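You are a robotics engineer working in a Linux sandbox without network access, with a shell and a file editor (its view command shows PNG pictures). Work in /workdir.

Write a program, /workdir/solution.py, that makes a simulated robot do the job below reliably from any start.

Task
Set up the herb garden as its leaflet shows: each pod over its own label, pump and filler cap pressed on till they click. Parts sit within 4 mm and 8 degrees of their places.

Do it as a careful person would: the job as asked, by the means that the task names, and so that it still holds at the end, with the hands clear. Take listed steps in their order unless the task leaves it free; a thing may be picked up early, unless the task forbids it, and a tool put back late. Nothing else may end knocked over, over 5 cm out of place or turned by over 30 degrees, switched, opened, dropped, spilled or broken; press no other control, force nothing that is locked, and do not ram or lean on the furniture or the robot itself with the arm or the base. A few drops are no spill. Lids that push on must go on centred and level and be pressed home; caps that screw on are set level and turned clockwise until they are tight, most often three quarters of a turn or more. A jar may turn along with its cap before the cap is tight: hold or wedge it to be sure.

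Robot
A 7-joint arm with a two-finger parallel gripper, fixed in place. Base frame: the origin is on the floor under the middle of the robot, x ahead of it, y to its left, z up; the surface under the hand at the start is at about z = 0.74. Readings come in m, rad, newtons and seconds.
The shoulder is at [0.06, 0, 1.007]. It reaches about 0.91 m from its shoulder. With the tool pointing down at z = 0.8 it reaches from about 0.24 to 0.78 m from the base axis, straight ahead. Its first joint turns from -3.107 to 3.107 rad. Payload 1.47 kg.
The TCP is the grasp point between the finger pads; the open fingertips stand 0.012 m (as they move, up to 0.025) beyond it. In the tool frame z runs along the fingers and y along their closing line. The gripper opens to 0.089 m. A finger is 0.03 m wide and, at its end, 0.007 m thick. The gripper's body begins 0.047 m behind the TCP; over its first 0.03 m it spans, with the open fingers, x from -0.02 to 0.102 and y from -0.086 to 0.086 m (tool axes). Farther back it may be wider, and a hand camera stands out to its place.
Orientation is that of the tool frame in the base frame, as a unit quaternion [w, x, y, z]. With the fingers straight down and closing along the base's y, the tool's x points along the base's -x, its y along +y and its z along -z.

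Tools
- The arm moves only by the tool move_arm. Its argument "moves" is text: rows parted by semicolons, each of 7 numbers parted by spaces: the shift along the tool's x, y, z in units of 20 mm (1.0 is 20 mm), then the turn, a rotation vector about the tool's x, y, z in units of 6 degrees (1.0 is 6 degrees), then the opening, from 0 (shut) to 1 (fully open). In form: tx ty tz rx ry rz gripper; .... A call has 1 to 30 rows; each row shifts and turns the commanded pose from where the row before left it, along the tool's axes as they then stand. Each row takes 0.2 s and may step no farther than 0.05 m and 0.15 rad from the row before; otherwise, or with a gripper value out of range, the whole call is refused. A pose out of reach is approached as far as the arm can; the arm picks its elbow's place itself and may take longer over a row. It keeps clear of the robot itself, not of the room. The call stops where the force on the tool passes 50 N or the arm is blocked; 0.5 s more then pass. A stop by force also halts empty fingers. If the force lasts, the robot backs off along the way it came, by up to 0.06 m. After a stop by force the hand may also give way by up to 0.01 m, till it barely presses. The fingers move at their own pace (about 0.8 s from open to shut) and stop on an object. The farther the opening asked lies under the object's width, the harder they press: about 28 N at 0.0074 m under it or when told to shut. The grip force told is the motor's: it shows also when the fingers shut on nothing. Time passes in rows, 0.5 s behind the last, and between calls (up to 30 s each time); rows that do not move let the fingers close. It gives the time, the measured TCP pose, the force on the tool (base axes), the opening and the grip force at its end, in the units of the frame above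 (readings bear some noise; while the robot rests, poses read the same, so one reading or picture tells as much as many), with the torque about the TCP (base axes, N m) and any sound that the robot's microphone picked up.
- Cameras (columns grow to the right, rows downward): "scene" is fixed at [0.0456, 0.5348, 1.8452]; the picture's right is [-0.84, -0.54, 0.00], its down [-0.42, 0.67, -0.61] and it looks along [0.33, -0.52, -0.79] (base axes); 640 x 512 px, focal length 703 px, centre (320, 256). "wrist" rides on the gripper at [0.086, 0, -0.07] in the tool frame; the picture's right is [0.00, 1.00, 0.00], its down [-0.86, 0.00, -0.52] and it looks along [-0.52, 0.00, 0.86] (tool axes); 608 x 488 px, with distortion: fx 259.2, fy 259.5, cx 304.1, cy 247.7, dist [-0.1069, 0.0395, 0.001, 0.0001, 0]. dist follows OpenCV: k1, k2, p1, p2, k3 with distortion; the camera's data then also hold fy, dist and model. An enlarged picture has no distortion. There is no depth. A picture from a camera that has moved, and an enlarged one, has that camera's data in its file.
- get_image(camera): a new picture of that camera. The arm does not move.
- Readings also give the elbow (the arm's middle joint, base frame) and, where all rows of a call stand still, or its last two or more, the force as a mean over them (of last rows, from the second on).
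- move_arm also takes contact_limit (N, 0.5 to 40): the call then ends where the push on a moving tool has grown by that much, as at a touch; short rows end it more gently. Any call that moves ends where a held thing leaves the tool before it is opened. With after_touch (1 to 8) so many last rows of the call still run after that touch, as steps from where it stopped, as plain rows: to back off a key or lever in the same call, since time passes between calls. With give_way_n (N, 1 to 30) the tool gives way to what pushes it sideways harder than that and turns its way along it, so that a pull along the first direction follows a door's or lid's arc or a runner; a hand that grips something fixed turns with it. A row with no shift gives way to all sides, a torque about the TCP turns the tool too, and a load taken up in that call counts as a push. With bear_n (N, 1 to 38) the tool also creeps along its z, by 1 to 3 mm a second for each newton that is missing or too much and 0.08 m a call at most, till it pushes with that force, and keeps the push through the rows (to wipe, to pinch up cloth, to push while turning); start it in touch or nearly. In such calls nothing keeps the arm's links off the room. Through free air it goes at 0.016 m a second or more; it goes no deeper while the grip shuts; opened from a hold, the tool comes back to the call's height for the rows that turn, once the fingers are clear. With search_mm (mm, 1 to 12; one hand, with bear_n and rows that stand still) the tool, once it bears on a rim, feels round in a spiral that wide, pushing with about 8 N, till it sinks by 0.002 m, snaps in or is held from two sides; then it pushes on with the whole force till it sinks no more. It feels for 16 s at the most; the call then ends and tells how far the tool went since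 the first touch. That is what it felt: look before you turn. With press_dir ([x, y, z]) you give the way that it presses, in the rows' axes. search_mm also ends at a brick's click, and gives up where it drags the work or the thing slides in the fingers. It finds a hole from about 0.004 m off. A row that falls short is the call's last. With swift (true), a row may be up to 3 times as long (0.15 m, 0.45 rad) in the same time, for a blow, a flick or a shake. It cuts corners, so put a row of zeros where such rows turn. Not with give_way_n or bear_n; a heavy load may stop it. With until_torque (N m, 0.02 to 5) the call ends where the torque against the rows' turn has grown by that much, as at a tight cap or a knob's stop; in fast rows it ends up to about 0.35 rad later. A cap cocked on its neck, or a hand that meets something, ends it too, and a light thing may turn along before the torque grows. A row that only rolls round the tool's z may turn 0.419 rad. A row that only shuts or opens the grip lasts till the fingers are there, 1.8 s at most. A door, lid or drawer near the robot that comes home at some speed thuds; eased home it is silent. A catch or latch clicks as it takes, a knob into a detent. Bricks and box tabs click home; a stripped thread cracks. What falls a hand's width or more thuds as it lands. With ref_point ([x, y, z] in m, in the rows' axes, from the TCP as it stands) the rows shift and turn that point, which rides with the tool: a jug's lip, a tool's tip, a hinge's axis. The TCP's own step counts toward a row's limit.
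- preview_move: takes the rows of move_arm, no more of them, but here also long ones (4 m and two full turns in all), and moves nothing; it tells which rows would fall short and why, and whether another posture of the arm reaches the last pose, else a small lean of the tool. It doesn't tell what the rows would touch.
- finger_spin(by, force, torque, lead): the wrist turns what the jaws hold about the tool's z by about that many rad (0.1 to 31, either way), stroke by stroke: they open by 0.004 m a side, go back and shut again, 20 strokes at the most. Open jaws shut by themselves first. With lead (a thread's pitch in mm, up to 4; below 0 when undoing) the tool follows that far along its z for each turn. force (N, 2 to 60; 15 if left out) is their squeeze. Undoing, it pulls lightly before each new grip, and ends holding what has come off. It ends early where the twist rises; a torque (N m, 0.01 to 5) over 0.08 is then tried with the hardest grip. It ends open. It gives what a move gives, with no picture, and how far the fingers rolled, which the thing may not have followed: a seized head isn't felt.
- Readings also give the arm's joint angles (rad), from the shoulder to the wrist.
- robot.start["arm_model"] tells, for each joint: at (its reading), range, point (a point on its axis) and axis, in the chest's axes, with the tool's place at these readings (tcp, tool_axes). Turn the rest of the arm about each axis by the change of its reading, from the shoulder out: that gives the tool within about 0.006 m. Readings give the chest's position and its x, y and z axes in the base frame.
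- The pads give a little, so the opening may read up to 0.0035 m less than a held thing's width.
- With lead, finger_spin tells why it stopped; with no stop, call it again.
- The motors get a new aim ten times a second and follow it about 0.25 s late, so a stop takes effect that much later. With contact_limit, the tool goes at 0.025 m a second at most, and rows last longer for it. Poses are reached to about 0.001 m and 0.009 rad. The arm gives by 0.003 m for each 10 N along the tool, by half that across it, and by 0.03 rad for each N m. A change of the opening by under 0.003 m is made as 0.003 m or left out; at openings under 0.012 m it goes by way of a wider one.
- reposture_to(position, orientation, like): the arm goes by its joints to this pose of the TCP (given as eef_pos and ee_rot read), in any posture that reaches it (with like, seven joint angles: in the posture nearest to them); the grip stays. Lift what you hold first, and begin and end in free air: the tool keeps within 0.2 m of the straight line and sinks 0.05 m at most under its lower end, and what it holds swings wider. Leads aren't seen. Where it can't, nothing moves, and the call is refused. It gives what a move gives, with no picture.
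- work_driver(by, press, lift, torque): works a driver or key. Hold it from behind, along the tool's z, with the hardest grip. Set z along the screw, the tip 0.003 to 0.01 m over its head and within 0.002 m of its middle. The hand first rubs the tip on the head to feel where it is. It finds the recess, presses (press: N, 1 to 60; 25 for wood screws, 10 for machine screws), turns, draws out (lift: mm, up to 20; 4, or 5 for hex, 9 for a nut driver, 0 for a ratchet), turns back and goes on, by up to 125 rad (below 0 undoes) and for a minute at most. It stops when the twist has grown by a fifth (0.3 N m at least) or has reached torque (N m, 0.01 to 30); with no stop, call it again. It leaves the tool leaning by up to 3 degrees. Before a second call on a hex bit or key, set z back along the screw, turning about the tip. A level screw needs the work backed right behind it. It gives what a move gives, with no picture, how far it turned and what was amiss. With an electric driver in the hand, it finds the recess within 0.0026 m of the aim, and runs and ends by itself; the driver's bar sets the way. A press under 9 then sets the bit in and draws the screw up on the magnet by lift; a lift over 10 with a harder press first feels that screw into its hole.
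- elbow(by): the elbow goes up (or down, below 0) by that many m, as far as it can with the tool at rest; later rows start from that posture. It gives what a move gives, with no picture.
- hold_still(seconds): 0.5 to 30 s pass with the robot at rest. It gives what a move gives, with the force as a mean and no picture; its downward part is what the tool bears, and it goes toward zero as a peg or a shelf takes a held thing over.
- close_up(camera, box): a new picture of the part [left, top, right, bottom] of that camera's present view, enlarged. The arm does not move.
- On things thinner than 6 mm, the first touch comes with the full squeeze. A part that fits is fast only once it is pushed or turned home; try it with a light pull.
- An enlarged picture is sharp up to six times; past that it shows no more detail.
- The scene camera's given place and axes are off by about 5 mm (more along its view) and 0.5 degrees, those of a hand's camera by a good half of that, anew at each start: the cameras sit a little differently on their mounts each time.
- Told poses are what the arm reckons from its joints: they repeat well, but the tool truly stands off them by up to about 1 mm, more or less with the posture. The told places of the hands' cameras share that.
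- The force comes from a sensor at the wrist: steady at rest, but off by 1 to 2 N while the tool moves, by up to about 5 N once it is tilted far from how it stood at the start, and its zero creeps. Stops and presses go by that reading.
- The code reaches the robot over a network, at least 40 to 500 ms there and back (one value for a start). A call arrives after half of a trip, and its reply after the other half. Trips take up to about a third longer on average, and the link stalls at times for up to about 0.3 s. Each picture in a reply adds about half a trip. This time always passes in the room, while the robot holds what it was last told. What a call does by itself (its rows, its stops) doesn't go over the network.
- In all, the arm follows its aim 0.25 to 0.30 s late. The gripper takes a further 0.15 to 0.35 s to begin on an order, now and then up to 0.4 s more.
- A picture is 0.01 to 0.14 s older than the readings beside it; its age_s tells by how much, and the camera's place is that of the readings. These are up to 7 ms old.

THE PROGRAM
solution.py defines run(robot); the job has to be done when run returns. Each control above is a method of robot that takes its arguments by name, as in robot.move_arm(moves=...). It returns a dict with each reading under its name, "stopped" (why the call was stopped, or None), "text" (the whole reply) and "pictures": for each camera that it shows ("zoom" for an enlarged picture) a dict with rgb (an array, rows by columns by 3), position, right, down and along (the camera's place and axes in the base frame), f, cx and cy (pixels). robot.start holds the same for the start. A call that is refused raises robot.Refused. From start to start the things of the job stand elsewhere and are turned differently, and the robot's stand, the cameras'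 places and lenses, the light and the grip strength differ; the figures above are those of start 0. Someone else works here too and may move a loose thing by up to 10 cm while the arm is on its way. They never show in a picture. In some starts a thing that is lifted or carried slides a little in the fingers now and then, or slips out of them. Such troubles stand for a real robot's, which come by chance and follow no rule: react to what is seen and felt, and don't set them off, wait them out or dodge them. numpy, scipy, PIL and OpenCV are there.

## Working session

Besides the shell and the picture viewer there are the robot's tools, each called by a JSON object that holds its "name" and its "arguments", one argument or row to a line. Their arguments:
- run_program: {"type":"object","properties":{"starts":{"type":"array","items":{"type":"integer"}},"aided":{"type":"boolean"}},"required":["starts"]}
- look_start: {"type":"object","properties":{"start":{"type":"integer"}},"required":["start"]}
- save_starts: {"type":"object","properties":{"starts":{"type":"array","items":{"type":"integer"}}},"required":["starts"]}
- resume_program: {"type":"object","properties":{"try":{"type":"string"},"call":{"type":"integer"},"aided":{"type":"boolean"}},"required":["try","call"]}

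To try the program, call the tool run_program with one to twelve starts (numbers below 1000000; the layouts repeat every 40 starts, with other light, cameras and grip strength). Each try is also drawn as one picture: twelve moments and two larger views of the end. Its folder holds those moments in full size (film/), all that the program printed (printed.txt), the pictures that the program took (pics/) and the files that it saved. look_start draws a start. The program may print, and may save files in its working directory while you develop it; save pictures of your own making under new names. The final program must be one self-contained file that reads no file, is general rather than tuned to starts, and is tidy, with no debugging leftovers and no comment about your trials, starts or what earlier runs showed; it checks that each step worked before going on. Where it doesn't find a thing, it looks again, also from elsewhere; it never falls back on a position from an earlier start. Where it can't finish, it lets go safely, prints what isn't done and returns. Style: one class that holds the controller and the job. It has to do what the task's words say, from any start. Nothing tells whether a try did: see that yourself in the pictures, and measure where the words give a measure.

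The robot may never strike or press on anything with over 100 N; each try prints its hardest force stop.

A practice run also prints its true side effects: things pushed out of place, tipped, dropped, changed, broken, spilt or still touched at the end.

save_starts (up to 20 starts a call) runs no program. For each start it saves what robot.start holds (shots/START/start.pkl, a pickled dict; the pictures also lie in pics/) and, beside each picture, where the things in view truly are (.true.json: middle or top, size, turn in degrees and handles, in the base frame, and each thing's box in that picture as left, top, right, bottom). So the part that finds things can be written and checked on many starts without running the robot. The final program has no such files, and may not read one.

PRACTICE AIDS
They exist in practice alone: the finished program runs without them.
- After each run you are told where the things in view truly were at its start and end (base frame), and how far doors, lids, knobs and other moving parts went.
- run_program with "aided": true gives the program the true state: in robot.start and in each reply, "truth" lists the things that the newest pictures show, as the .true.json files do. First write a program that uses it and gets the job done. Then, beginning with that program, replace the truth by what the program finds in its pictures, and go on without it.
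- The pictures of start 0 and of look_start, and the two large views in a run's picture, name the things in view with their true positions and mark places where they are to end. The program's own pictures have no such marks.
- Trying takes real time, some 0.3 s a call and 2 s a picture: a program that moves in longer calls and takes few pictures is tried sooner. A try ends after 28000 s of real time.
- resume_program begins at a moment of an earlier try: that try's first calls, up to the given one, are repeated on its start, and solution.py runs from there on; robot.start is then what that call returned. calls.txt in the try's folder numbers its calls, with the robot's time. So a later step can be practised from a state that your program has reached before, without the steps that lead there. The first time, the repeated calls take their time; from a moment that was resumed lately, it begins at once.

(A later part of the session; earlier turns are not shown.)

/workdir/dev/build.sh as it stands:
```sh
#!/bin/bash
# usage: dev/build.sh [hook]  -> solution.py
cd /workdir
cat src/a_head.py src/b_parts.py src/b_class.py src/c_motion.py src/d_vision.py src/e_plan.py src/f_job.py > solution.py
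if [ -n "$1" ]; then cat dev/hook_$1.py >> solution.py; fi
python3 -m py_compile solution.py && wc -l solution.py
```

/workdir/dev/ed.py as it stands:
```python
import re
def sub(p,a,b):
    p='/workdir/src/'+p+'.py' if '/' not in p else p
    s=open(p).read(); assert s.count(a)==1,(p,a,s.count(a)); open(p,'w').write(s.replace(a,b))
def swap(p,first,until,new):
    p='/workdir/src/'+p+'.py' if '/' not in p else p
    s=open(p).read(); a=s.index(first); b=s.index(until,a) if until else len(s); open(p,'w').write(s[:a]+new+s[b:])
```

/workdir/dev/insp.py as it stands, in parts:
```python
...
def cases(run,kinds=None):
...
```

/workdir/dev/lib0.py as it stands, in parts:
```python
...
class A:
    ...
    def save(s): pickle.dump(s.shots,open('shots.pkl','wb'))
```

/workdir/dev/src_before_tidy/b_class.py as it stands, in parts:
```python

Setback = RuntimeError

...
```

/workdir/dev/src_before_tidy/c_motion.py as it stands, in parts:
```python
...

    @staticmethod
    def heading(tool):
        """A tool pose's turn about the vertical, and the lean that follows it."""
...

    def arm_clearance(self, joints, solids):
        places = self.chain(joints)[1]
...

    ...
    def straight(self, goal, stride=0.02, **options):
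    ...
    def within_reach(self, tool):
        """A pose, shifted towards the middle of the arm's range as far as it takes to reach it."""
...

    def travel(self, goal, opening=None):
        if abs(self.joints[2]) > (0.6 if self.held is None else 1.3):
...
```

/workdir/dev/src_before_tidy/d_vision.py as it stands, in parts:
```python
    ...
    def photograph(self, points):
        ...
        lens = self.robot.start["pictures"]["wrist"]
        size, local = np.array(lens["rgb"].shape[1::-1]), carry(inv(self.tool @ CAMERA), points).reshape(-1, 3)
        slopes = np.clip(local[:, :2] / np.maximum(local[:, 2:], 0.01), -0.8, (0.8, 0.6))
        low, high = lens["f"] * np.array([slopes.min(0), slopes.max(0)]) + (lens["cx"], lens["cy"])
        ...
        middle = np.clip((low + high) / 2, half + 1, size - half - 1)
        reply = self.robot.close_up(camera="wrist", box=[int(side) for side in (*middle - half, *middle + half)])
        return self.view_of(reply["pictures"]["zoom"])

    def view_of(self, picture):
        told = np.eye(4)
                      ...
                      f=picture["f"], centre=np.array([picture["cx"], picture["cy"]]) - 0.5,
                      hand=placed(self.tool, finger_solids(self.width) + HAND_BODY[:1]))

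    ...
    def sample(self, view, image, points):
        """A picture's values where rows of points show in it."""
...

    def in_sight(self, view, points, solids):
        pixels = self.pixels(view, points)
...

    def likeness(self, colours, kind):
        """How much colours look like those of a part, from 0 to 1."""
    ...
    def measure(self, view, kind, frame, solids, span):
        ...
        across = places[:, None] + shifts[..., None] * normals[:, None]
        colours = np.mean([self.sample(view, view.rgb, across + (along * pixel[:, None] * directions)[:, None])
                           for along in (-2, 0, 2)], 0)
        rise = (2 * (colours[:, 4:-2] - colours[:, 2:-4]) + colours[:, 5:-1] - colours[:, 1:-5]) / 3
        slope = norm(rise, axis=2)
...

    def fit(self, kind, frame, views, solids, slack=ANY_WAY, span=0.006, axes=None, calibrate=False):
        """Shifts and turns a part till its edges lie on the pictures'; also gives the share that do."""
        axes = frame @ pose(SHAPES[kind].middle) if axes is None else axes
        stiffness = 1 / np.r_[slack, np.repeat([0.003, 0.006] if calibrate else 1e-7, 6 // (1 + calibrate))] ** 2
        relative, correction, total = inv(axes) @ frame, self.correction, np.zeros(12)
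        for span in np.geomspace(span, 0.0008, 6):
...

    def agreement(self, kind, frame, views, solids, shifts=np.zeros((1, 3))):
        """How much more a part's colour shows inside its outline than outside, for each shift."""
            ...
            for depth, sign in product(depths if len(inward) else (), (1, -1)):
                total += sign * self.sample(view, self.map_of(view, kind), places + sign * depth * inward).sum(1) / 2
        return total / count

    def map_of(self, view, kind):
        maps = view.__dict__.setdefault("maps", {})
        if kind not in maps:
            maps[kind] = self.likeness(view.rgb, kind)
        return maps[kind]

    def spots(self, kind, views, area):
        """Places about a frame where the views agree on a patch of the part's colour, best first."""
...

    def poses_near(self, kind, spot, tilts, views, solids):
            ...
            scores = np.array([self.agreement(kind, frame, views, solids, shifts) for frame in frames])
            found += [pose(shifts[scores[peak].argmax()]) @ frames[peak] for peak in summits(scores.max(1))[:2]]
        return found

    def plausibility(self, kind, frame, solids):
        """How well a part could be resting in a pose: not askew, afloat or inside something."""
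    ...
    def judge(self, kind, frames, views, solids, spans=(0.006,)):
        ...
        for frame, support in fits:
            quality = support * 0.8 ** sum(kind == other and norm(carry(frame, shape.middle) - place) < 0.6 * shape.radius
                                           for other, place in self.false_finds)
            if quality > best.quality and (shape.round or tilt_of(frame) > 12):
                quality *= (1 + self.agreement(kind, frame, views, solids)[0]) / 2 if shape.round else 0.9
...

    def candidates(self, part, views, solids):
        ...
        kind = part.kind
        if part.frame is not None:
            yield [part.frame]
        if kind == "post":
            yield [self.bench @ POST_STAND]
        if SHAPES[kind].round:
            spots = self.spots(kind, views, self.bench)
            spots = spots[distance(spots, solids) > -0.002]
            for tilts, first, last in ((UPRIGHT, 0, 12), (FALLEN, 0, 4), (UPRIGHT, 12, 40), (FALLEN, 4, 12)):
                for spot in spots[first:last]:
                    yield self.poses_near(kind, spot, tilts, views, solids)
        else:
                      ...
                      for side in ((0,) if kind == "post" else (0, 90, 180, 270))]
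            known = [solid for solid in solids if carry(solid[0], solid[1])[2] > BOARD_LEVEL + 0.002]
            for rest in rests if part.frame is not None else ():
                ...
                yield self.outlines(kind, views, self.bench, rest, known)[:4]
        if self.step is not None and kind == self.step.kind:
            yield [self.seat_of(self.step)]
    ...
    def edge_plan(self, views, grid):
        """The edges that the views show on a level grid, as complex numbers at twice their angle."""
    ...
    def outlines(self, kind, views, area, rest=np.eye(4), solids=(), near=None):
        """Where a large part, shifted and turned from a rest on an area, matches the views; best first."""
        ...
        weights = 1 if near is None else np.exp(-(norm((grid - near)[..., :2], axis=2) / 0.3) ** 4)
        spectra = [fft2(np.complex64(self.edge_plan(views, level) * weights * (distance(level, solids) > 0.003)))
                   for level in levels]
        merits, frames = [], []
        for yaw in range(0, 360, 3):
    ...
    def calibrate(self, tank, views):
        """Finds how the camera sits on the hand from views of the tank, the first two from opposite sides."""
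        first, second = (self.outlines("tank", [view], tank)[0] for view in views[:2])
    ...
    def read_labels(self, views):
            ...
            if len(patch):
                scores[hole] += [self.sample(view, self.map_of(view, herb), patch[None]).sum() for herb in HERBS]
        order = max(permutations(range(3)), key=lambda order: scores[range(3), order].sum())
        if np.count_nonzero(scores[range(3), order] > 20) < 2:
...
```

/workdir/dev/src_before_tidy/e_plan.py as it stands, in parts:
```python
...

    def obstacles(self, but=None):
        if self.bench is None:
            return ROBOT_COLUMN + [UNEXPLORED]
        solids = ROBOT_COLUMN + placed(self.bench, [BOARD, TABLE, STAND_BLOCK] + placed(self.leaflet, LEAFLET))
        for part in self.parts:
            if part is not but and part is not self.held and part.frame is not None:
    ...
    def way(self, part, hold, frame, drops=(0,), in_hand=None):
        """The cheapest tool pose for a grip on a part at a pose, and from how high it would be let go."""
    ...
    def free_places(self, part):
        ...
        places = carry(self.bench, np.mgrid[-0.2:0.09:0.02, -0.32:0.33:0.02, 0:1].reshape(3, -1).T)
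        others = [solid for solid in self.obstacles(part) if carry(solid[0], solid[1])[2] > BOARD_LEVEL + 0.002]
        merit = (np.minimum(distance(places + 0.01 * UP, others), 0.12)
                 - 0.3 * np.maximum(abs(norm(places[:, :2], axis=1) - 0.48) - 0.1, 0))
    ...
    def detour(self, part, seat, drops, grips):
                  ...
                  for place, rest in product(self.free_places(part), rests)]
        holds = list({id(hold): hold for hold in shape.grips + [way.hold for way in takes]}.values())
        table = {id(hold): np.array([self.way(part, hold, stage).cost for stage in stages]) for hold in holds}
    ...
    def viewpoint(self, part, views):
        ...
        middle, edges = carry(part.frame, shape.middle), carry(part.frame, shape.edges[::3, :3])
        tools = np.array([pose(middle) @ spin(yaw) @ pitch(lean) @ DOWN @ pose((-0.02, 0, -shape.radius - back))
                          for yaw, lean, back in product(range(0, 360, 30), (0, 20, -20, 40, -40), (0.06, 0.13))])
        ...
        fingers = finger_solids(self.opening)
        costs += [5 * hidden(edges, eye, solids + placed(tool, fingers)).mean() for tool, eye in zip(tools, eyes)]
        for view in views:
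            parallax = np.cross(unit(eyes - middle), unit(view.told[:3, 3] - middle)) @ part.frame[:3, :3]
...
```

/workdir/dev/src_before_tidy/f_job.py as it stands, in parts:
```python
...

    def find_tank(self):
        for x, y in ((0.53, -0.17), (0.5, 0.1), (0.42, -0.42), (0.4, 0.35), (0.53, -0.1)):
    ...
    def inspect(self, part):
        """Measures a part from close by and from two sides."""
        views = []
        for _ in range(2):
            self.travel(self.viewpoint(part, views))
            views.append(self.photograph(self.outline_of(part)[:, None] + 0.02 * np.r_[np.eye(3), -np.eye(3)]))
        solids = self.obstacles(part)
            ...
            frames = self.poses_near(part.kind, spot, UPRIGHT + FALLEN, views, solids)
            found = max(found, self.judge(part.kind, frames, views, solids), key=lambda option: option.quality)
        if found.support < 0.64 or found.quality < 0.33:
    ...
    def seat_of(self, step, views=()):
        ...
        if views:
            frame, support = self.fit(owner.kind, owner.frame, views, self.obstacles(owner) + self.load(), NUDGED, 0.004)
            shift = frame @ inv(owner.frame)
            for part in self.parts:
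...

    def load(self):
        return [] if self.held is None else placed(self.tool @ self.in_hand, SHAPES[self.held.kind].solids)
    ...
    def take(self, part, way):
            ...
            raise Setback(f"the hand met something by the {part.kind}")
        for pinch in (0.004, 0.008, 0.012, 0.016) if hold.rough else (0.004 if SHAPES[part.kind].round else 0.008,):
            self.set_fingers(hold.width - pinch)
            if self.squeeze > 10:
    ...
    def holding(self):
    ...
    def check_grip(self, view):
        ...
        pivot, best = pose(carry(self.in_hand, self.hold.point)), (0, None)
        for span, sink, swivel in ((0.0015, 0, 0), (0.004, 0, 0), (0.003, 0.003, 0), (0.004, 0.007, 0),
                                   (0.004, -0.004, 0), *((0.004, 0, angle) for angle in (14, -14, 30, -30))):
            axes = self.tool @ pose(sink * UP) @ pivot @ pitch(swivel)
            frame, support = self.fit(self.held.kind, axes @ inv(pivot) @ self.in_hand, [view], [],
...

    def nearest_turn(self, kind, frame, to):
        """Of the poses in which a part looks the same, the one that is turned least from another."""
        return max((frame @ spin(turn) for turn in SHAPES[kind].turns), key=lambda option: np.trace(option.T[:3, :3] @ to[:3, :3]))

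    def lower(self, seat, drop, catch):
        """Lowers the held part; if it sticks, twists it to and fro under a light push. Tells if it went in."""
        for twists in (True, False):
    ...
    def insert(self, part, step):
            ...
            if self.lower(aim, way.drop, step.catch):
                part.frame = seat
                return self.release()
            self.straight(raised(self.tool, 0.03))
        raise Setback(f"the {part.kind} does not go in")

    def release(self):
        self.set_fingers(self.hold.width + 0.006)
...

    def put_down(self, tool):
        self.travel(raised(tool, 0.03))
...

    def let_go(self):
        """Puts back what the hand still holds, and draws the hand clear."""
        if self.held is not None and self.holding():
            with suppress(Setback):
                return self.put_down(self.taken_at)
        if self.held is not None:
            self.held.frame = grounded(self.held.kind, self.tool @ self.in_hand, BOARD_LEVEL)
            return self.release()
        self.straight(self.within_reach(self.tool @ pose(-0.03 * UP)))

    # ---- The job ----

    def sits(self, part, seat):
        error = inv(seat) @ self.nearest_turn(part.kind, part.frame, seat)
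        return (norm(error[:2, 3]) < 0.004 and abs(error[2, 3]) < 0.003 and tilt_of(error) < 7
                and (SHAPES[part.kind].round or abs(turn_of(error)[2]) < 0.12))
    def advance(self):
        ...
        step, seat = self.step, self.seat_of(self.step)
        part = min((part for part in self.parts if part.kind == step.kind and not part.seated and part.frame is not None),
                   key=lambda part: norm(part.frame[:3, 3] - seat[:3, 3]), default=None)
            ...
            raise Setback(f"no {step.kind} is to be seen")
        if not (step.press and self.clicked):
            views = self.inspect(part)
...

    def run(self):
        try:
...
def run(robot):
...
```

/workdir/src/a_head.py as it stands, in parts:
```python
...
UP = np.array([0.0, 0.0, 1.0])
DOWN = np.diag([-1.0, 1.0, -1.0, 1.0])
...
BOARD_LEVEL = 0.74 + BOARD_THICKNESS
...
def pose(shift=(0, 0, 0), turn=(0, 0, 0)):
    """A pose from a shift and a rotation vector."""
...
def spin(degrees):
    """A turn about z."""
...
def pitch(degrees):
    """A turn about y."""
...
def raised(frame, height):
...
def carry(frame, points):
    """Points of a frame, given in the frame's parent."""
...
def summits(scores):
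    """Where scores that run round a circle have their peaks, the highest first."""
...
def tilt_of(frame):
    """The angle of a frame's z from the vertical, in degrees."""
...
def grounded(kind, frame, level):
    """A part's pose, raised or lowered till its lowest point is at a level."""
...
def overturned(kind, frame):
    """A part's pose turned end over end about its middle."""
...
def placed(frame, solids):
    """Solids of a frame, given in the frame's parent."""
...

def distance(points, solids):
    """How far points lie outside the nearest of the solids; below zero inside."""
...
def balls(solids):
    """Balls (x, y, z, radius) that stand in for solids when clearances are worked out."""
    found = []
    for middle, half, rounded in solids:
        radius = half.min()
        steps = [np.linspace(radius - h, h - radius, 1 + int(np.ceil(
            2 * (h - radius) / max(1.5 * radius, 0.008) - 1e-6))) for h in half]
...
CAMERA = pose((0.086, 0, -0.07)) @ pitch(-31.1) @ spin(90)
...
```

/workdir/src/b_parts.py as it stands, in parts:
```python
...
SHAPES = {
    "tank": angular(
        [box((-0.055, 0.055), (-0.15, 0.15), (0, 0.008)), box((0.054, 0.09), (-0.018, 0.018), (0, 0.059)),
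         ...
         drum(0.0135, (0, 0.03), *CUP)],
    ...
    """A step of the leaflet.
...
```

```bash
cd /workdir; cat > /tmp/tidy2.py <<'E'
exec(open('dev/ed.py').read())
sub0=sub
def sub(f,a,b):
    try: sub0(f,a,b)
    except AssertionError as e: print('FAILED',e)
def doc(f,head,text):
    ind=' '*(len(head)-len(head.lstrip())+4); sub(f,head+'\n',head+'\n'+ind+'"""'+text+'"""\n')
sub('b_class','Setback = RuntimeError','# Raised where something did not go as planned and the robot has to look again.\nSetback = RuntimeError')
doc('c_motion','    def arm_clearance(self, joints, solids):','The gap between the forearm and the solids, for rows of joint angles.')
doc('c_motion','    def travel(self, goal, opening=None):','Takes the tool to a pose through free air.')
sub('d_vision','''        size, local = np.array(lens["rgb"].shape[1::-1]), carry(inv(self.tool @ CAMERA), points).reshape(-1, 3)
''','''        size = np.array(lens["rgb"].shape[1::-1])
        local = carry(inv(self.tool @ CAMERA), points).reshape(-1, 3)
''')
sub('d_vision','''        reply = self.robot.close_up(camera="wrist", box=[int(side) for side in (*middle - half, *middle + half)])
        return self.view_of(reply["pictures"]["zoom"])
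''','''        sides = [int(side) for side in (*middle - half, *middle + half)]
        return self.view_of(self.robot.close_up(camera="wrist", box=sides)["pictures"]["zoom"])
''')
doc('d_vision','    def view_of(self, picture):',"A picture with its camera's data and the solids of the hand that show in it.")
sub('d_vision','''HAND_BODY[:1]))''','''HAND_BODY[:1]), maps={})''')
swap('d_vision','    def map_of(self','    def spots','''    def map_of(self, view, kind):
        """How much each pixel of a view looks like a part."""
        if kind not in view.maps:
            view.maps[kind] = self.likeness(view.rgb, kind)
        return view.maps[kind]

''')
doc('d_vision','    def in_sight(self, view, points, solids):','Which points lie in a view and are hidden neither by the solids nor by the hand.')
sub('d_vision','''        colours = np.mean([self.sample(view, view.rgb, across + (along * pixel[:, None] * directions)[:, None])
                           for along in (-2, 0, 2)], 0)
''','''        along = (pixel[:, None] * directions)[:, None]
        colours = np.mean([self.sample(view, view.rgb, across + count * along) for count in (-2, 0, 2)], 0)
''')
sub('d_vision','''        stiffness = 1 / np.r_[slack, np.repeat([0.003, 0.006] if calibrate else 1e-7, 6 // (1 + calibrate))] ** 2
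''','''        camera_slack = np.repeat((0.003, 0.006) if calibrate else (1e-7, 1e-7), 3)
        stiffness = 1 / np.r_[slack, camera_slack] ** 2
''')
sub('d_vision','''                total += sign * self.sample(view, self.map_of(view, kind), places + sign * depth * inward).sum(1) / 2
''','''                like = self.sample(view, self.map_of(view, kind), places + sign * depth * inward)
                total += sign * like.sum(1) / 2
''')
sub('d_vision','''        found = []
        for tilt in tilts:
            frames = [grounded(kind, pose(spot) @ spin(yaw) @ pitch(tilt) @ pose(-SHAPES[kind].middle), ground)
''','''        found, centred = [], pose(-SHAPES[kind].middle)
        for tilt in tilts:
            frames = [grounded(kind, pose(spot) @ spin(yaw) @ pitch(tilt) @ centred, ground)
''')
sub('d_vision','''@ frames[peak] for peak in summits(scores.max(1))[:2]]''','''@ frames[peak]
                      for peak in summits(scores.max(1))[:2]]''')
sub('d_vision','''            quality = support * 0.8 ** sum(kind == other and norm(carry(frame, shape.middle) - place) < 0.6 * shape.radius
                                           for other, place in self.false_finds)
''','''            letdowns = sum(other == kind and norm(carry(frame, shape.middle) - place) < 0.6 * shape.radius
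                           for other, place in self.false_finds)
            quality = support * 0.8 ** letdowns
''')
sub('d_vision','''            for tilts, first, last in ((UPRIGHT, 0, 12), (FALLEN, 0, 4), (UPRIGHT, 12, 40), (FALLEN, 4, 12)):
                for spot in spots[first:last]:
''','''            for tilts, batch in ((UPRIGHT, spots[:12]), (FALLEN, spots[:4]),
                                 (UPRIGHT, spots[12:40]), (FALLEN, spots[4:12])):
                for spot in batch:
''')
swap('d_vision','            known = [solid for','        if self.step is not None and kind ==','''            if part.frame is not None:
                last_seen = carry(part.frame, SHAPES[kind].middle)
                for rest in rests:
                    yield self.outlines(kind, views, self.bench, rest, above_board(solids), last_seen)[:4]
            for rest in rests[:4]:
                yield self.outlines(kind, views, self.bench, rest, above_board(solids))[:4]
''')
sub('a_head','def distance(points, solids):','''def above_board(solids):
    return [solid for solid in solids if carry(solid[0], solid[1])[2] > BOARD_LEVEL + 0.002]


def distance(points, solids):''')
swap('d_vision','        spectra = [fft2(','        merits, frames','''        plans = [self.edge_plan(views, level) * (distance(level, solids) > 0.003) for level in levels]
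        spectra = [fft2(np.complex64(plan * weights)) for plan in plans]
''')
sub('d_vision','of the tank, the first two from opposite sides."""','of the tank; the first two face each other."""')
sub('d_vision','''patch[None]).sum() for herb in HERBS]''','''patch[None]).sum()
                                 for herb in HERBS]''')
doc('e_plan','    def obstacles(self, but=None):',"All that is known to be in the hand's way, but for one part and what is held.")
sub('e_plan','''        solids = ROBOT_COLUMN + placed(self.bench, [BOARD, TABLE, STAND_BLOCK] + placed(self.leaflet, LEAFLET))
''','''        fixed = [BOARD, TABLE, STAND_BLOCK] + placed(self.leaflet, LEAFLET)
        solids = ROBOT_COLUMN + placed(self.bench, fixed)
''')
sub('e_plan','''        others = [solid for solid in self.obstacles(part) if carry(solid[0], solid[1])[2] > BOARD_LEVEL + 0.002]
        merit = (np.minimum(distance(places + 0.01 * UP, others), 0.12)''','''        merit = (np.minimum(distance(places + 0.01 * UP, above_board(self.obstacles(part))), 0.12)''')
swap('e_plan','        holds = list({','        hops = ','''        holds = {id(hold): hold for hold in shape.grips + [way.hold for way in takes]}
        table = {key: np.array([self.way(part, hold, stage).cost for stage in stages])
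                 for key, hold in holds.items()}
        onward = np.min([table[id(hold)] + self.way(part, hold, seat, drops).cost
                         for hold in shape.grips], 0)
''')
swap('e_plan','        tools = np.array([pose(middle) @ spin(yaw)','        eyes = ','''        options = product(range(0, 360, 30), (0, 20, -20, 40, -40), shape.radius + np.array([0.06, 0.13]))
        tools = np.array([pose(middle) @ spin(yaw) @ pitch(lean) @ DOWN @ pose((-0.02, 0, -back))
                          for yaw, lean, back in options])
''')
sub('e_plan','''.mean() for tool, eye in zip(tools, eyes)]''','''.mean()
                  for tool, eye in zip(tools, eyes)]''')
doc('f_job','    def find_tank(self):','Looks down on one stretch of the table after another till the tank shows.')
sub('f_job','''        views = []
        for _ in range(2):''','''        views, margins = [], 0.02 * np.r_[np.eye(3), -np.eye(3)]
        for _ in range(2):''')
sub('f_job','[:, None] + 0.02 * np.r_[np.eye(3), -np.eye(3)]))','[:, None] + margins))')
sub('f_job','key=lambda option: option.quality)','key=lambda fit: fit.quality)')
sub('f_job','''            frame, support = self.fit(owner.kind, owner.frame, views, self.obstacles(owner) + self.load(), NUDGED, 0.004)
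''','''            solids = self.obstacles(owner) + self.load()
            frame, support = self.fit(owner.kind, owner.frame, views, solids, NUDGED, 0.004)
''')
doc('f_job','    def load(self):','The solids of what the hand holds.')
sub('f_job','''        for pinch in (0.004, 0.008, 0.012, 0.016) if hold.rough else (0.004 if SHAPES[part.kind].round else 0.008,):
''','''        pinches = (0.004,) if SHAPES[part.kind].round else (0.008,)
        for pinch in (0.004, 0.008, 0.012, 0.016) if hold.rough else pinches:
''')
swap('f_job','        for span, sink, swivel in','            axes = self.tool @ pose(sink','''        guesses = [(0.0015, 0, 0), (0.004, 0, 0), (0.003, 0.003, 0), (0.004, 0.007, 0), (0.004, -0.004, 0)]
        for span, sink, swivel in guesses + [(0.004, 0, angle) for angle in (14, -14, 30, -30)]:
''')
sub('f_job','''    def nearest_turn(self, kind, frame, to):''','''    @staticmethod
    def nearest_turn(kind, frame, to):''')
sub('f_job','''SHAPES[kind].turns), key=lambda option: np.trace''','''SHAPES[kind].turns),
                   key=lambda option: np.trace''')
sub('f_job','"""Lowers the held part; if it sticks, twists it to and fro under a light push. Tells if it went in."""','"""Lowers the held part, twisting it under a light push if it sticks; tells if it went in."""')
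doc('f_job','    def release(self):','Opens the fingers a little and draws them back.')
doc('f_job','    def put_down(self, tool):','Leaves the held part on what lies under a tool pose.')
doc('f_job','    def sits(self, part, seat):','Whether a part, as last measured, is in its seat.')
swap('f_job','        part = min((part for part in self.parts','        if not (step.press and self.clicked):','''        loose = [part for part in self.parts
                 if part.kind == step.kind and not part.seated and part.frame is not None]
        if not loose:
            raise Setback(f"no {step.kind} is to be seen")
        part = min(loose, key=lambda part: norm(part.frame[:3, 3] - seat[:3, 3]))
''')
swap('f_job','    def let_go(self):','    # ---- The job','''    def let_go(self):
        """Puts back what the hand still holds, or else sets it down on the spot, and draws clear."""
        if self.held is None:
            self.straight(self.within_reach(self.tool @ pose(-0.03 * UP)))
            return
        if self.holding():
            with suppress(Setback):
                self.put_down(self.taken_at)
                return
        if self.holding():
            self.straight(raised(self.tool, BOARD_LEVEL - self.tool[2, 3]), 0.005, contact_limit=4)
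        self.held.frame = grounded(self.held.kind, self.tool @ self.in_hand, BOARD_LEVEL)
        self.release()

''')
sub('f_job','''                part.frame = seat
                return self.release()
''','''                part.frame = seat
                self.release()
                return
''')
doc('f_job','    def run(self):','Does the whole job, or as much of it as can be done in order.')
E
python3 /tmp/tidy2.py; dev/build.sh; awk 'length>110{print FILENAME": "FNR": "$0}' src/*.py; python3 /tmp/t47.py "[('025_start51','pump',141)]"; head -20 dev/det.py
```

```text
1386 solution.py
025_start51 cost 6.0 rough False lean 0 stage 90 lean 0 36s
025_start51 cost 4.3 rough False lean 61 stage 0 lean 30 38s
025_start51 cost 0.0 rough False lean 0 False 0s
exec(open('/workdir/dev/off.py').read())
H={'pump':.036,'float':.078,'deck':.026,'basket':.05,'dome':.031,'cap':.016,'post':.19,'lamp':.028}
def first_survey(run):
    if run.isdigit():
        d,j,V,q=calibrated(int(run)); return j,V,true_parts(d['truth'])
    j,V=load(run,lambda m:m['tag']=='get_bearings/sweep')
    j.tank.frame=j.bench
    seen={}
    for v in V:
        for t in v.m['truth']:
            if not any(t['name']==u['name'] and norm(np.subtract(t['centre'],u['centre']))<.01 for u in seen.values()): seen[len(seen)]=t
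    return j,V,true_parts(list(seen.values()))
def score(run,extra=()):
    j,V,TP=first_survey(run); o=[]; t=time.time(); j.find_leaflet(V)
    for part in j.parts[1:]:
        kind=part.kind; r=j.find(part,V)
        if r.frame is None: o.append(kind.upper()+':none'); continue
        c=carry(r.frame,[-.039*(kind=='lamp'),0,H.get(kind,.055)/2]); p=min([p for p in TP if p.kind==kind],key=lambda p:norm(p.centre-c)); e=norm(p.centre-c)
        bad=e>.003 or abs(tilt_of(r.frame)-p.tilt)>6
        if bad or r.quality<.6: o.append(f"{kind.upper() if bad else kind}[{e*1e3:.0f}mm t{tilt_of(r.frame):.0f}/{p.tilt} s{r.support:.2f} q{r.quality:.2f}]")
```

{"name": "run_program", "arguments": {
  "starts": [20,21,22,23,24,25],
  "aided": false
}}

```text
start 20: the program ran to its end; ended at 1006 s after 287 calls; force stops 0; side effects: none; picture: runs/033_start20/film.png
truly, at the start (base frame, m): level float middle [0.373, -0.452, 0.787], turned 69.0 degrees; planter deck middle [0.43, -0.098, 0.761], turned -105.0 degrees; grow basket middle [0.407, 0.174, 0.773], turned 94.0 degrees; basil pod middle [0.678, 0.092, 0.775], turned 102.0 degrees; sprouting dome middle [0.376, 0.101, 0.764], turned -107.0 degrees; grow basket middle [0.494, 0.212, 0.773], turned -31.0 degrees; sage pod middle [0.763, 0.074, 0.76], turned -11.0 degrees; sprouting dome middle [0.503, 0.115, 0.764], turned -90.0 degrees; grow basket middle [0.605, 0.176, 0.773], turned 42.0 degrees; dill pod middle [0.721, 0.169, 0.775], turned -2.0 degrees; sprouting dome middle [0.587, 0.092, 0.764], turned -121.0 degrees; lamp post middle [0.508, -0.32, 0.843], turned -90.0 degrees; grow lamp middle [0.618, -0.389, 0.762], turned 0.0 degrees; water pump middle [0.397, -0.302, 0.766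], turned -6.0 degrees; filler cap middle [0.547, -0.487, 0.756], turned -63.0 degrees; planter tank middle [0.625, -0.12, 0.778], turned -90.0 degrees
truly, at the end (base frame, m): level float middle [0.373, -0.452, 0.787], turned 69.0 degrees; planter deck middle [0.43, -0.098, 0.761], turned -105.0 degrees; grow basket middle [0.407, 0.174, 0.773], turned 94.0 degrees; basil pod middle [0.678, 0.092, 0.775], turned 102.0 degrees; sprouting dome middle [0.376, 0.101, 0.764], turned -107.0 degrees; grow basket middle [0.494, 0.212, 0.773], turned -31.0 degrees; sage pod middle [0.763, 0.075, 0.76], turned -26.0 degrees; sprouting dome middle [0.503, 0.115, 0.764], turned -90.0 degrees; grow basket middle [0.605, 0.176, 0.773], turned 42.0 degrees; dill pod middle [0.721, 0.169, 0.775], turned -2.0 degrees; sprouting dome middle [0.587, 0.092, 0.764], turned -121.0 degrees; lamp post middle [0.508, -0.32, 0.843], turned -90.0 degrees; grow lamp middle [0.618, -0.389, 0.762], turned 0.0 degrees; water pump middle [0.407, -0.361, 0.766], turned 178.0 degrees; filler cap middle [0.547, -0.487, 0.756], turned -63.0 degrees; garden kit board middle [0.548, -0.12, 0.756], turned -90.0 degrees
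Stopped: a part does not stay in its place. Not in place: post, deck, lamp, cap, float, basil, sage, dill, dome, dome, dome, basket, basket, basket, pump.

start 21: the program ran to its end; ended at 1046 s after 426 calls; force stops 0; side effects: none; picture: runs/033_start21/film.png
truly, at the start (base frame, m): level float middle [0.421, -0.654, 0.779], turned 164.0 degrees; planter deck middle [0.338, -0.218, 0.761], turned 91.0 degrees; grow basket middle [0.337, 0.069, 0.773], turned 175.0 degrees; basil pod middle [0.512, -0.028, 0.775], turned 168.0 degrees; sprouting dome middle [0.275, -0.011, 0.764], turned -41.0 degrees; grow basket middle [0.628, 0.069, 0.773], turned 63.0 degrees; sage pod middle [0.652, -0.13, 0.767], turned -144.0 degrees; sprouting dome middle [0.403, -0.035, 0.764], turned -90.0 degrees; grow basket middle [0.525, 0.06, 0.773], turned 167.0 degrees; dill pod middle [0.715, -0.012, 0.767], turned 95.0 degrees; sprouting dome middle [0.574, -0.066, 0.764], turned 87.0 degrees; lamp post middle [0.408, -0.47, 0.843], turned -90.0 degrees; grow lamp middle [0.518, -0.539, 0.762], turned 0.0 degrees; water pump middle [0.671, -0.425, 0.755], turned 87.0 degrees; filler cap middle [0.283, -0.521, 0.756], turned -70.0 degrees; folded yellow t-shirt middle [0.404, 0.24, 0.771], turned -89.0 degrees
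truly, at the end (base frame, m): level float middle [0.533, -0.386, 0.795], turned -151.0 degrees; planter deck middle [0.508, -0.27, 0.813], turned -90.0 degrees; grow basket middle [0.507, -0.315, 0.793], turned -49.0 degrees; basil pod middle [0.509, -0.174, 0.799], turned -16.0 degrees; sprouting dome middle [0.507, -0.316, 0.825], turned -102.0 degrees; grow basket middle [0.508, -0.245, 0.793], turned 18.0 degrees; sage pod middle [0.51, -0.245, 0.799], turned 31.0 degrees; sprouting dome middle [0.509, -0.245, 0.825], turned 75.0 degrees; grow basket middle [0.509, -0.175, 0.793], turned 137.0 degrees; dill pod middle [0.507, -0.314, 0.799], turned 171.0 degrees; sprouting dome middle [0.508, -0.176, 0.825], turned -78.0 degrees; lamp post middle [0.579, -0.27, 0.865], turned 90.0 degrees; grow lamp middle [0.539, -0.27, 0.951], turned -90.0 degrees; filler cap middle [0.487, -0.382, 0.814], turned -13.0 degrees; planter tank middle [0.526, -0.27, 0.778], turned -90.0 degrees; garden kit board middle [0.448, -0.27, 0.756], turned -90.0 degrees
The herb garden is set up.

start 22: the program ran to its end; ended at 2672 s after 924 calls; force stops 1, the hardest at 50 N; side effects: none; picture: runs/033_start22/film.png
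truly, at the start (base frame, m): level float middle [0.278, -0.569, 0.787], turned 75.0 degrees; planter deck middle [0.283, -0.27, 0.761], turned -90.0 degrees; grow basket middle [0.223, 0.05, 0.773], turned 179.0 degrees; basil pod middle [0.504, -0.007, 0.775], turned 62.0 degrees; sprouting dome middle [0.23, -0.062, 0.764], turned 120.0 degrees; grow basket middle [0.357, 0.067, 0.773], turned -173.0 degrees; sage pod middle [0.367, -0.221, 0.775], turned -57.0 degrees; sprouting dome middle [0.407, -0.023, 0.764], turned -1.0 degrees; grow basket middle [0.476, 0.078, 0.773], turned -179.0 degrees; dill pod middle [0.616, -0.001, 0.767], turned -178.0 degrees; sprouting dome middle [0.512, -0.083, 0.764], turned 1.0 degrees; lamp post middle [0.358, -0.47, 0.843], turned -90.0 degrees; grow lamp middle [0.52, -0.559, 0.762], turned 121.0 degrees; water pump middle [0.302, -0.48, 0.766], turned -99.0 degrees; filler cap middle [0.376, -0.595, 0.756], turned 31.0 degrees; clothespin middle [0.533, 0.16, 0.749], turned 2.0 degrees
truly, at the end (base frame, m): level float middle [0.484, -0.387, 0.795], turned 0.0 degrees; planter deck middle [0.459, -0.269, 0.813], turned -90.0 degrees; grow basket middle [0.458, -0.314, 0.793], turned 0.0 degrees; basil pod middle [0.257, -0.352, 0.779], turned -30.0 degrees; sprouting dome middle [0.452, -0.174, 0.819], turned -77.0 degrees; grow basket middle [0.459, -0.243, 0.793], turned 105.0 degrees; sage pod middle [0.459, -0.244, 0.799], turned 139.0 degrees; sprouting dome middle [0.487, -0.164, 0.824], turned -6.0 degrees; grow basket middle [0.258, -0.351, 0.773], turned 60.0 degrees; dill pod middle [0.459, -0.314, 0.799], turned -16.0 degrees; sprouting dome middle [0.259, -0.351, 0.805], turned -151.0 degrees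; lamp post middle [0.358, -0.47, 0.843], turned -90.0 degrees; grow lamp middle [0.52, -0.559, 0.762], turned 121.0 degrees; filler cap middle [0.376, -0.595, 0.756], turned 31.0 degrees; planter tank middle [0.476, -0.27, 0.778], turned -90.0 degrees; garden kit board middle [0.398, -0.27, 0.756], turned -90.0 degrees
Looking again: the dome is not where it was.
Looking again: the dome cannot be put in with this grip.
Looking again: the dome is not where it was.
Looking again: the dome is not where it was.
Looking again: the dome is not where it was.
Looking again: the dome is not where it was.
Looking again: the dome is not where it was.
Looking again: the dome does not go in.
Stopped: a part does not stay in its place. Not in place: post, lamp, cap, dome, dome, dome.

start 23: the program ran to its end; ended at 1821 s after 644 calls; force stops 0; side effects: none; picture: runs/033_start23/film.png
truly, at the start (base frame, m): level float middle [0.593, -0.355, 0.787], turned 114.0 degrees; planter deck middle [0.383, -0.12, 0.761], turned -90.0 degrees; grow basket middle [0.368, 0.2, 0.773], turned -90.0 degrees; basil pod middle [0.687, 0.161, 0.775], turned 142.0 degrees; sprouting dome middle [0.321, 0.112, 0.764], turned -12.0 degrees; grow basket middle [0.445, 0.213, 0.773], turned 125.0 degrees; sage pod middle [0.687, 0.085, 0.775], turned 159.0 degrees; sprouting dome middle [0.448, 0.084, 0.764], turned 147.0 degrees; grow basket middle [0.727, 0.234, 0.761], turned 134.0 degrees; dill pod middle [0.468, -0.035, 0.775], turned 50.0 degrees; sprouting dome middle [0.546, 0.152, 0.764], turned 34.0 degrees; lamp post middle [0.458, -0.32, 0.843], turned -90.0 degrees; grow lamp middle [0.572, -0.466, 0.762], turned -13.0 degrees; water pump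 middle [0.333, -0.335, 0.766], turned -109.0 degrees; filler cap middle [0.399, -0.503, 0.752], turned -7.0 degrees; folded yellow t-shirt middle [0.454, 0.39, 0.771], turned -89.0 degrees
truly, at the end (base frame, m): level float middle [0.584, -0.236, 0.795], turned -97.0 degrees; planter deck middle [0.558, -0.12, 0.813], turned -90.0 degrees; grow basket middle [0.559, -0.095, 0.793], turned 105.0 degrees; basil pod middle [0.559, -0.026, 0.799], turned -171.0 degrees; sprouting dome middle [0.559, -0.165, 0.825], turned -130.0 degrees; grow basket middle [0.559, -0.026, 0.793], turned -160.0 degrees; sage pod middle [0.56, -0.095, 0.799], turned -82.0 degrees; sprouting dome middle [0.559, -0.026, 0.825], turned 13.0 degrees; grow basket middle [0.559, -0.166, 0.793], turned 73.0 degrees; dill pod middle [0.559, -0.166, 0.799], turned -173.0 degrees; sprouting dome middle [0.559, -0.095, 0.825], turned -54.0 degrees; lamp post middle [0.629, -0.12, 0.865], turned 0.0 degrees; grow lamp middle [0.589, -0.121, 0.951], turned -90.0 degrees; filler cap middle [0.539, -0.232, 0.814], turned -88.0 degrees; planter tank middle [0.576, -0.12, 0.778], turned -90.0 degrees; garden kit board middle [0.498, -0.12, 0.756], turned -90.0 degrees
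Looking again: the pump is not where it was.
The herb garden is set up.

start 24: the program ran to its end; ended at 1093 s after 426 calls; force stops 0; side effects: none; picture: runs/033_start24/film.png
truly, at the start (base frame, m): level float middle [0.364, -0.559, 0.787], turned -79.0 degrees; planter deck middle [0.333, -0.22, 0.761], turned -90.0 degrees; grow basket middle [0.284, 0.096, 0.773], turned -165.0 degrees; basil pod middle [0.705, 0.091, 0.767], turned -89.0 degrees; sprouting dome middle [0.303, -0.026, 0.764], turned 94.0 degrees; grow basket middle [0.403, 0.1, 0.773], turned -90.0 degrees; sage pod middle [0.664, -0.212, 0.758], turned 105.0 degrees; sprouting dome middle [0.648, 0.023, 0.761], turned 119.0 degrees; grow basket middle [0.515, 0.117, 0.773], turned 180.0 degrees; dill pod middle [0.527, 0.032, 0.775], turned -103.0 degrees; sprouting dome middle [0.491, -0.028, 0.764], turned 80.0 degrees; lamp post middle [0.408, -0.42, 0.843], turned -90.0 degrees; grow lamp middle [0.518, -0.489, 0.762], turned 0.0 degrees; water pump middle [0.346, -0.405, 0.766], turned -132.0 degrees; filler cap middle [0.302, -0.506, 0.756], turned 16.0 degrees; garden kit board middle [0.448, -0.22, 0.756], turned -90.0 degrees
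truly, at the end (base frame, m): level float middle [0.535, -0.336, 0.795], turned -153.0 degrees; planter deck middle [0.508, -0.221, 0.813], turned -90.0 degrees; grow basket middle [0.509, -0.266, 0.793], turned -1.0 degrees; basil pod middle [0.51, -0.125, 0.799], turned -150.0 degrees; sprouting dome middle [0.509, -0.267, 0.825], turned -114.0 degrees; grow basket middle [0.509, -0.195, 0.793], turned -90.0 degrees; sage pod middle [0.507, -0.194, 0.799], turned 162.0 degrees; sprouting dome middle [0.509, -0.195, 0.825], turned -29.0 degrees; grow basket middle [0.509, -0.125, 0.793], turned -30.0 degrees; dill pod middle [0.508, -0.266, 0.799], turned 163.0 degrees; sprouting dome middle [0.509, -0.126, 0.825], turned 179.0 degrees; lamp post middle [0.579, -0.22, 0.865], turned 90.0 degrees; grow lamp middle [0.539, -0.22, 0.95], turned -90.0 degrees; filler cap middle [0.488, -0.333, 0.814], turned -149.0 degrees; planter tank middle [0.526, -0.22, 0.778], turned -90.0 degrees; garden kit board middle [0.448, -0.22, 0.756], turned -90.0 degrees
The herb garden is set up.

start 25: the program ran to its end; ended at 1094 s after 399 calls; force stops 0; side effects: none; picture: runs/033_start25/film.png
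truly, at the start (base frame, m): level float middle [0.233, -0.465, 0.787], turned 44.0 degrees; planter deck middle [0.283, -0.12, 0.761], turned -90.0 degrees; grow basket middle [0.257, 0.22, 0.773], turned 8.0 degrees; basil pod middle [0.601, 0.129, 0.767], turned -35.0 degrees; sprouting dome middle [0.234, 0.121, 0.764], turned -82.0 degrees; grow basket middle [0.338, 0.21, 0.773], turned 105.0 degrees; sage pod middle [0.689, 0.159, 0.767], turned -156.0 degrees; sprouting dome middle [0.321, 0.092, 0.764], turned -98.0 degrees; grow basket middle [0.451, 0.195, 0.773], turned 38.0 degrees; dill pod middle [0.572, 0.064, 0.775], turned -175.0 degrees; sprouting dome middle [0.441, 0.091, 0.764], turned 131.0 degrees; lamp post middle [0.358, -0.32, 0.843], turned -90.0 degrees; grow lamp middle [0.531, -0.465, 0.762], turned -2.0 degrees; water pump middle [0.232, -0.332, 0.766], turned 20.0 degrees; filler cap middle [0.371, -0.46, 0.756], turned -102.0 degrees; clothespin middle [0.533, 0.31, 0.749], turned 2.0 degrees
truly, at the end (base frame, m): level float middle [0.484, -0.236, 0.795], turned -46.0 degrees; planter deck middle [0.458, -0.12, 0.813], turned -90.0 degrees; grow basket middle [0.457, -0.165, 0.793], turned -52.0 degrees; basil pod middle [0.458, -0.027, 0.799], turned -96.0 degrees; sprouting dome middle [0.457, -0.165, 0.825], turned -172.0 degrees; grow basket middle [0.459, -0.094, 0.793], turned -120.0 degrees; sage pod middle [0.459, -0.095, 0.799], turned 149.0 degrees; sprouting dome middle [0.458, -0.094, 0.825], turned 170.0 degrees; grow basket middle [0.457, -0.026, 0.793], turned 177.0 degrees; dill pod middle [0.458, -0.165, 0.799], turned 157.0 degrees; sprouting dome middle [0.457, -0.025, 0.825], turned 71.0 degrees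; lamp post middle [0.529, -0.12, 0.865], turned 0.0 degrees; grow lamp middle [0.489, -0.12, 0.951], turned -90.0 degrees; filler cap middle [0.438, -0.232, 0.814], turned -164.0 degrees; planter tank middle [0.476, -0.12, 0.778], turned -90.0 degrees; garden kit board middle [0.398, -0.12, 0.756], turned -90.0 degrees
The herb garden is set up.
```

```bash
cd /workdir; cat > dev/sheet.py <<'E'
# sheet.py run first last [step] [cols]: montage of a run's own pictures by index -> /tmp/m.png
import sys,glob,json
from PIL import Image,ImageDraw
run=sys.argv[1]; F=sorted(glob.glob(f'/workdir/runs/{run}/pics/*_zoom.png'),key=lambda f:int(f.split('/')[-1].split('_')[0]))
C=[l.split()[0] for l in open(f'/workdir/runs/{run}/calls.txt') if 'close_up' in l][-len(F):]
a,b=int(sys.argv[2]),int(sys.argv[3]); st=int(sys.argv[4]) if len(sys.argv)>4 else 1; cols=int(sys.argv[5]) if len(sys.argv)>5 else 6
S=[(f,c) for f,c in zip(F,C) if a<=int(c)<=b][::st]; w=1440//cols; h=w*4//5
M=Image.new('RGB',(w*cols,h*((len(S)+cols-1)//cols)))
for i,(f,c) in enumerate(S):
    im=Image.open(f).convert('RGB').resize((w,h)); ImageDraw.Draw(im).text((2,2),c,fill=(255,0,255)); M.paste(im,(i%cols*w,i//cols*h))
M.save('/tmp/m.png'); print(len(F),len(S))
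E
python3 dev/sheet.py 033_start20 38 140
```

```text
70 23
```

View /tmp/m.png

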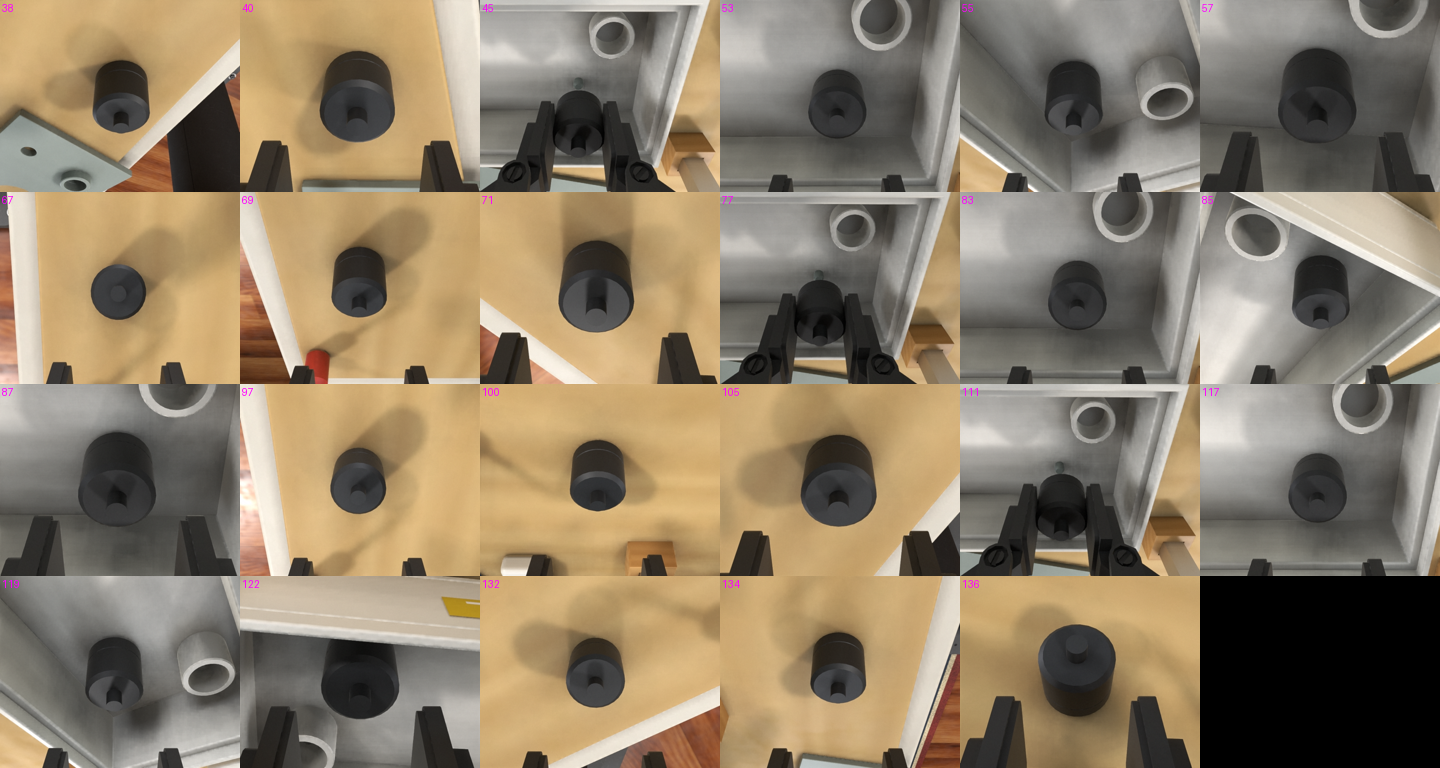

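```bash
cd /workdir; python3 dev/sheet.py 033_start22 270 470 1 8
```

```text
222 59
```

View /tmp/m.png

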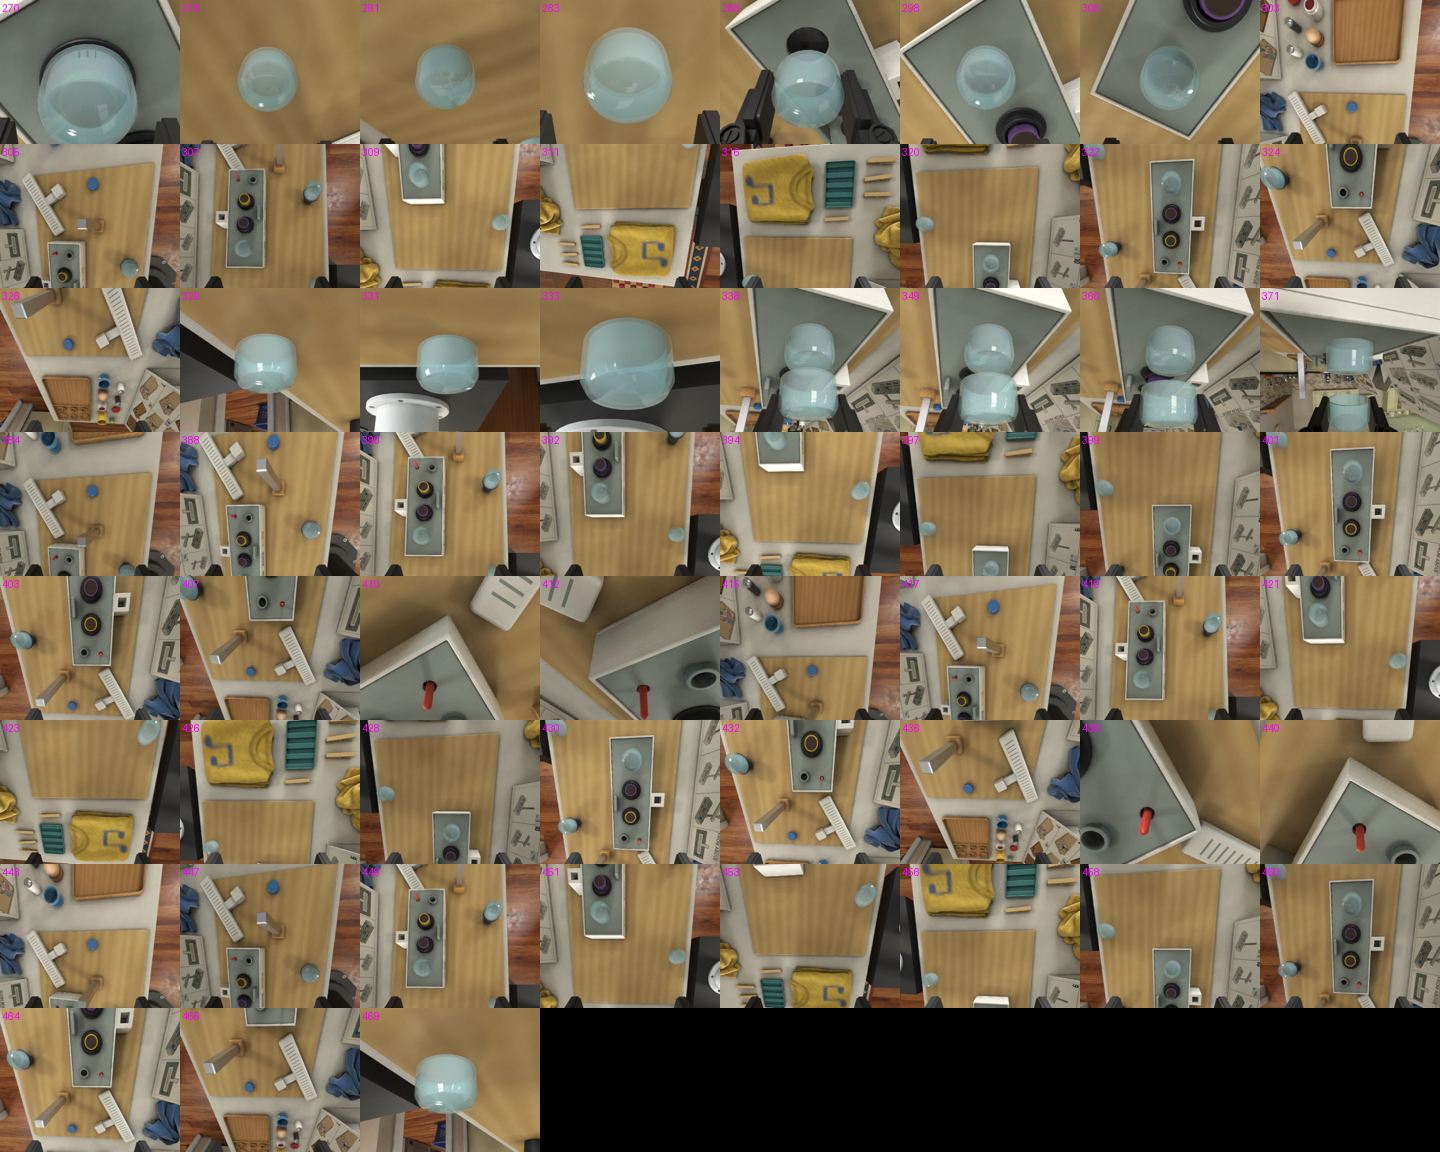

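```bash
cd /workdir; cat > /tmp/t51.py <<'E'
exec(open('/workdir/dev/insp.py').read())
out=[]
for run in sys.argv[2:]:
    for j,part,vs,t,c in cases(run,('pump','dome','cap','basket','basil','sage','dill','float')):
        j.leaflet=vs[1].m['leaflet']; k=part.kind; solids=j.obstacles(part); r=[]
        for F in (part.frame,overturned(k,part.frame)):
            best=None
            for span in (.0025,.006):
                f,s=j.fit(k,F,vs,solids,span=span)
                if best is None or s>best[1]: best=f,s
            f,s=best; r.append((round(tilt_of(f)),round(s,2),round(float(j.agreement(k,f,vs,solids)[0]),2),round(float(j.plausibility(k,f,solids)),2)))
        inside=norm((inv(j.tank.frame)@part.frame)[:2,3]/(.055,.15),np.inf)<1
        out.append((run,c,k,inside,t['tilt'],r))
pickle.dump(out,open(sys.argv[1],'wb'))
E
R=$(cd runs; ls -d 024_*); R2=$(cd runs; ls -d 025_* 027_* 028_* 029_*); (OMP_NUM_THREADS=1 timeout 570 python3 /tmp/t51.py /tmp/o1.pkl $R & OMP_NUM_THREADS=1 timeout 570 python3 /tmp/t51.py /tmp/o2.pkl $R2; wait); ls -la /tmp/o?.pkl
```

```text
-rw-r--r-- 1 agent agent 32369 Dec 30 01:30 /tmp/o1.pkl
-rw-r--r-- 1 agent agent 35266 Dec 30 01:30 /tmp/o2.pkl
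```

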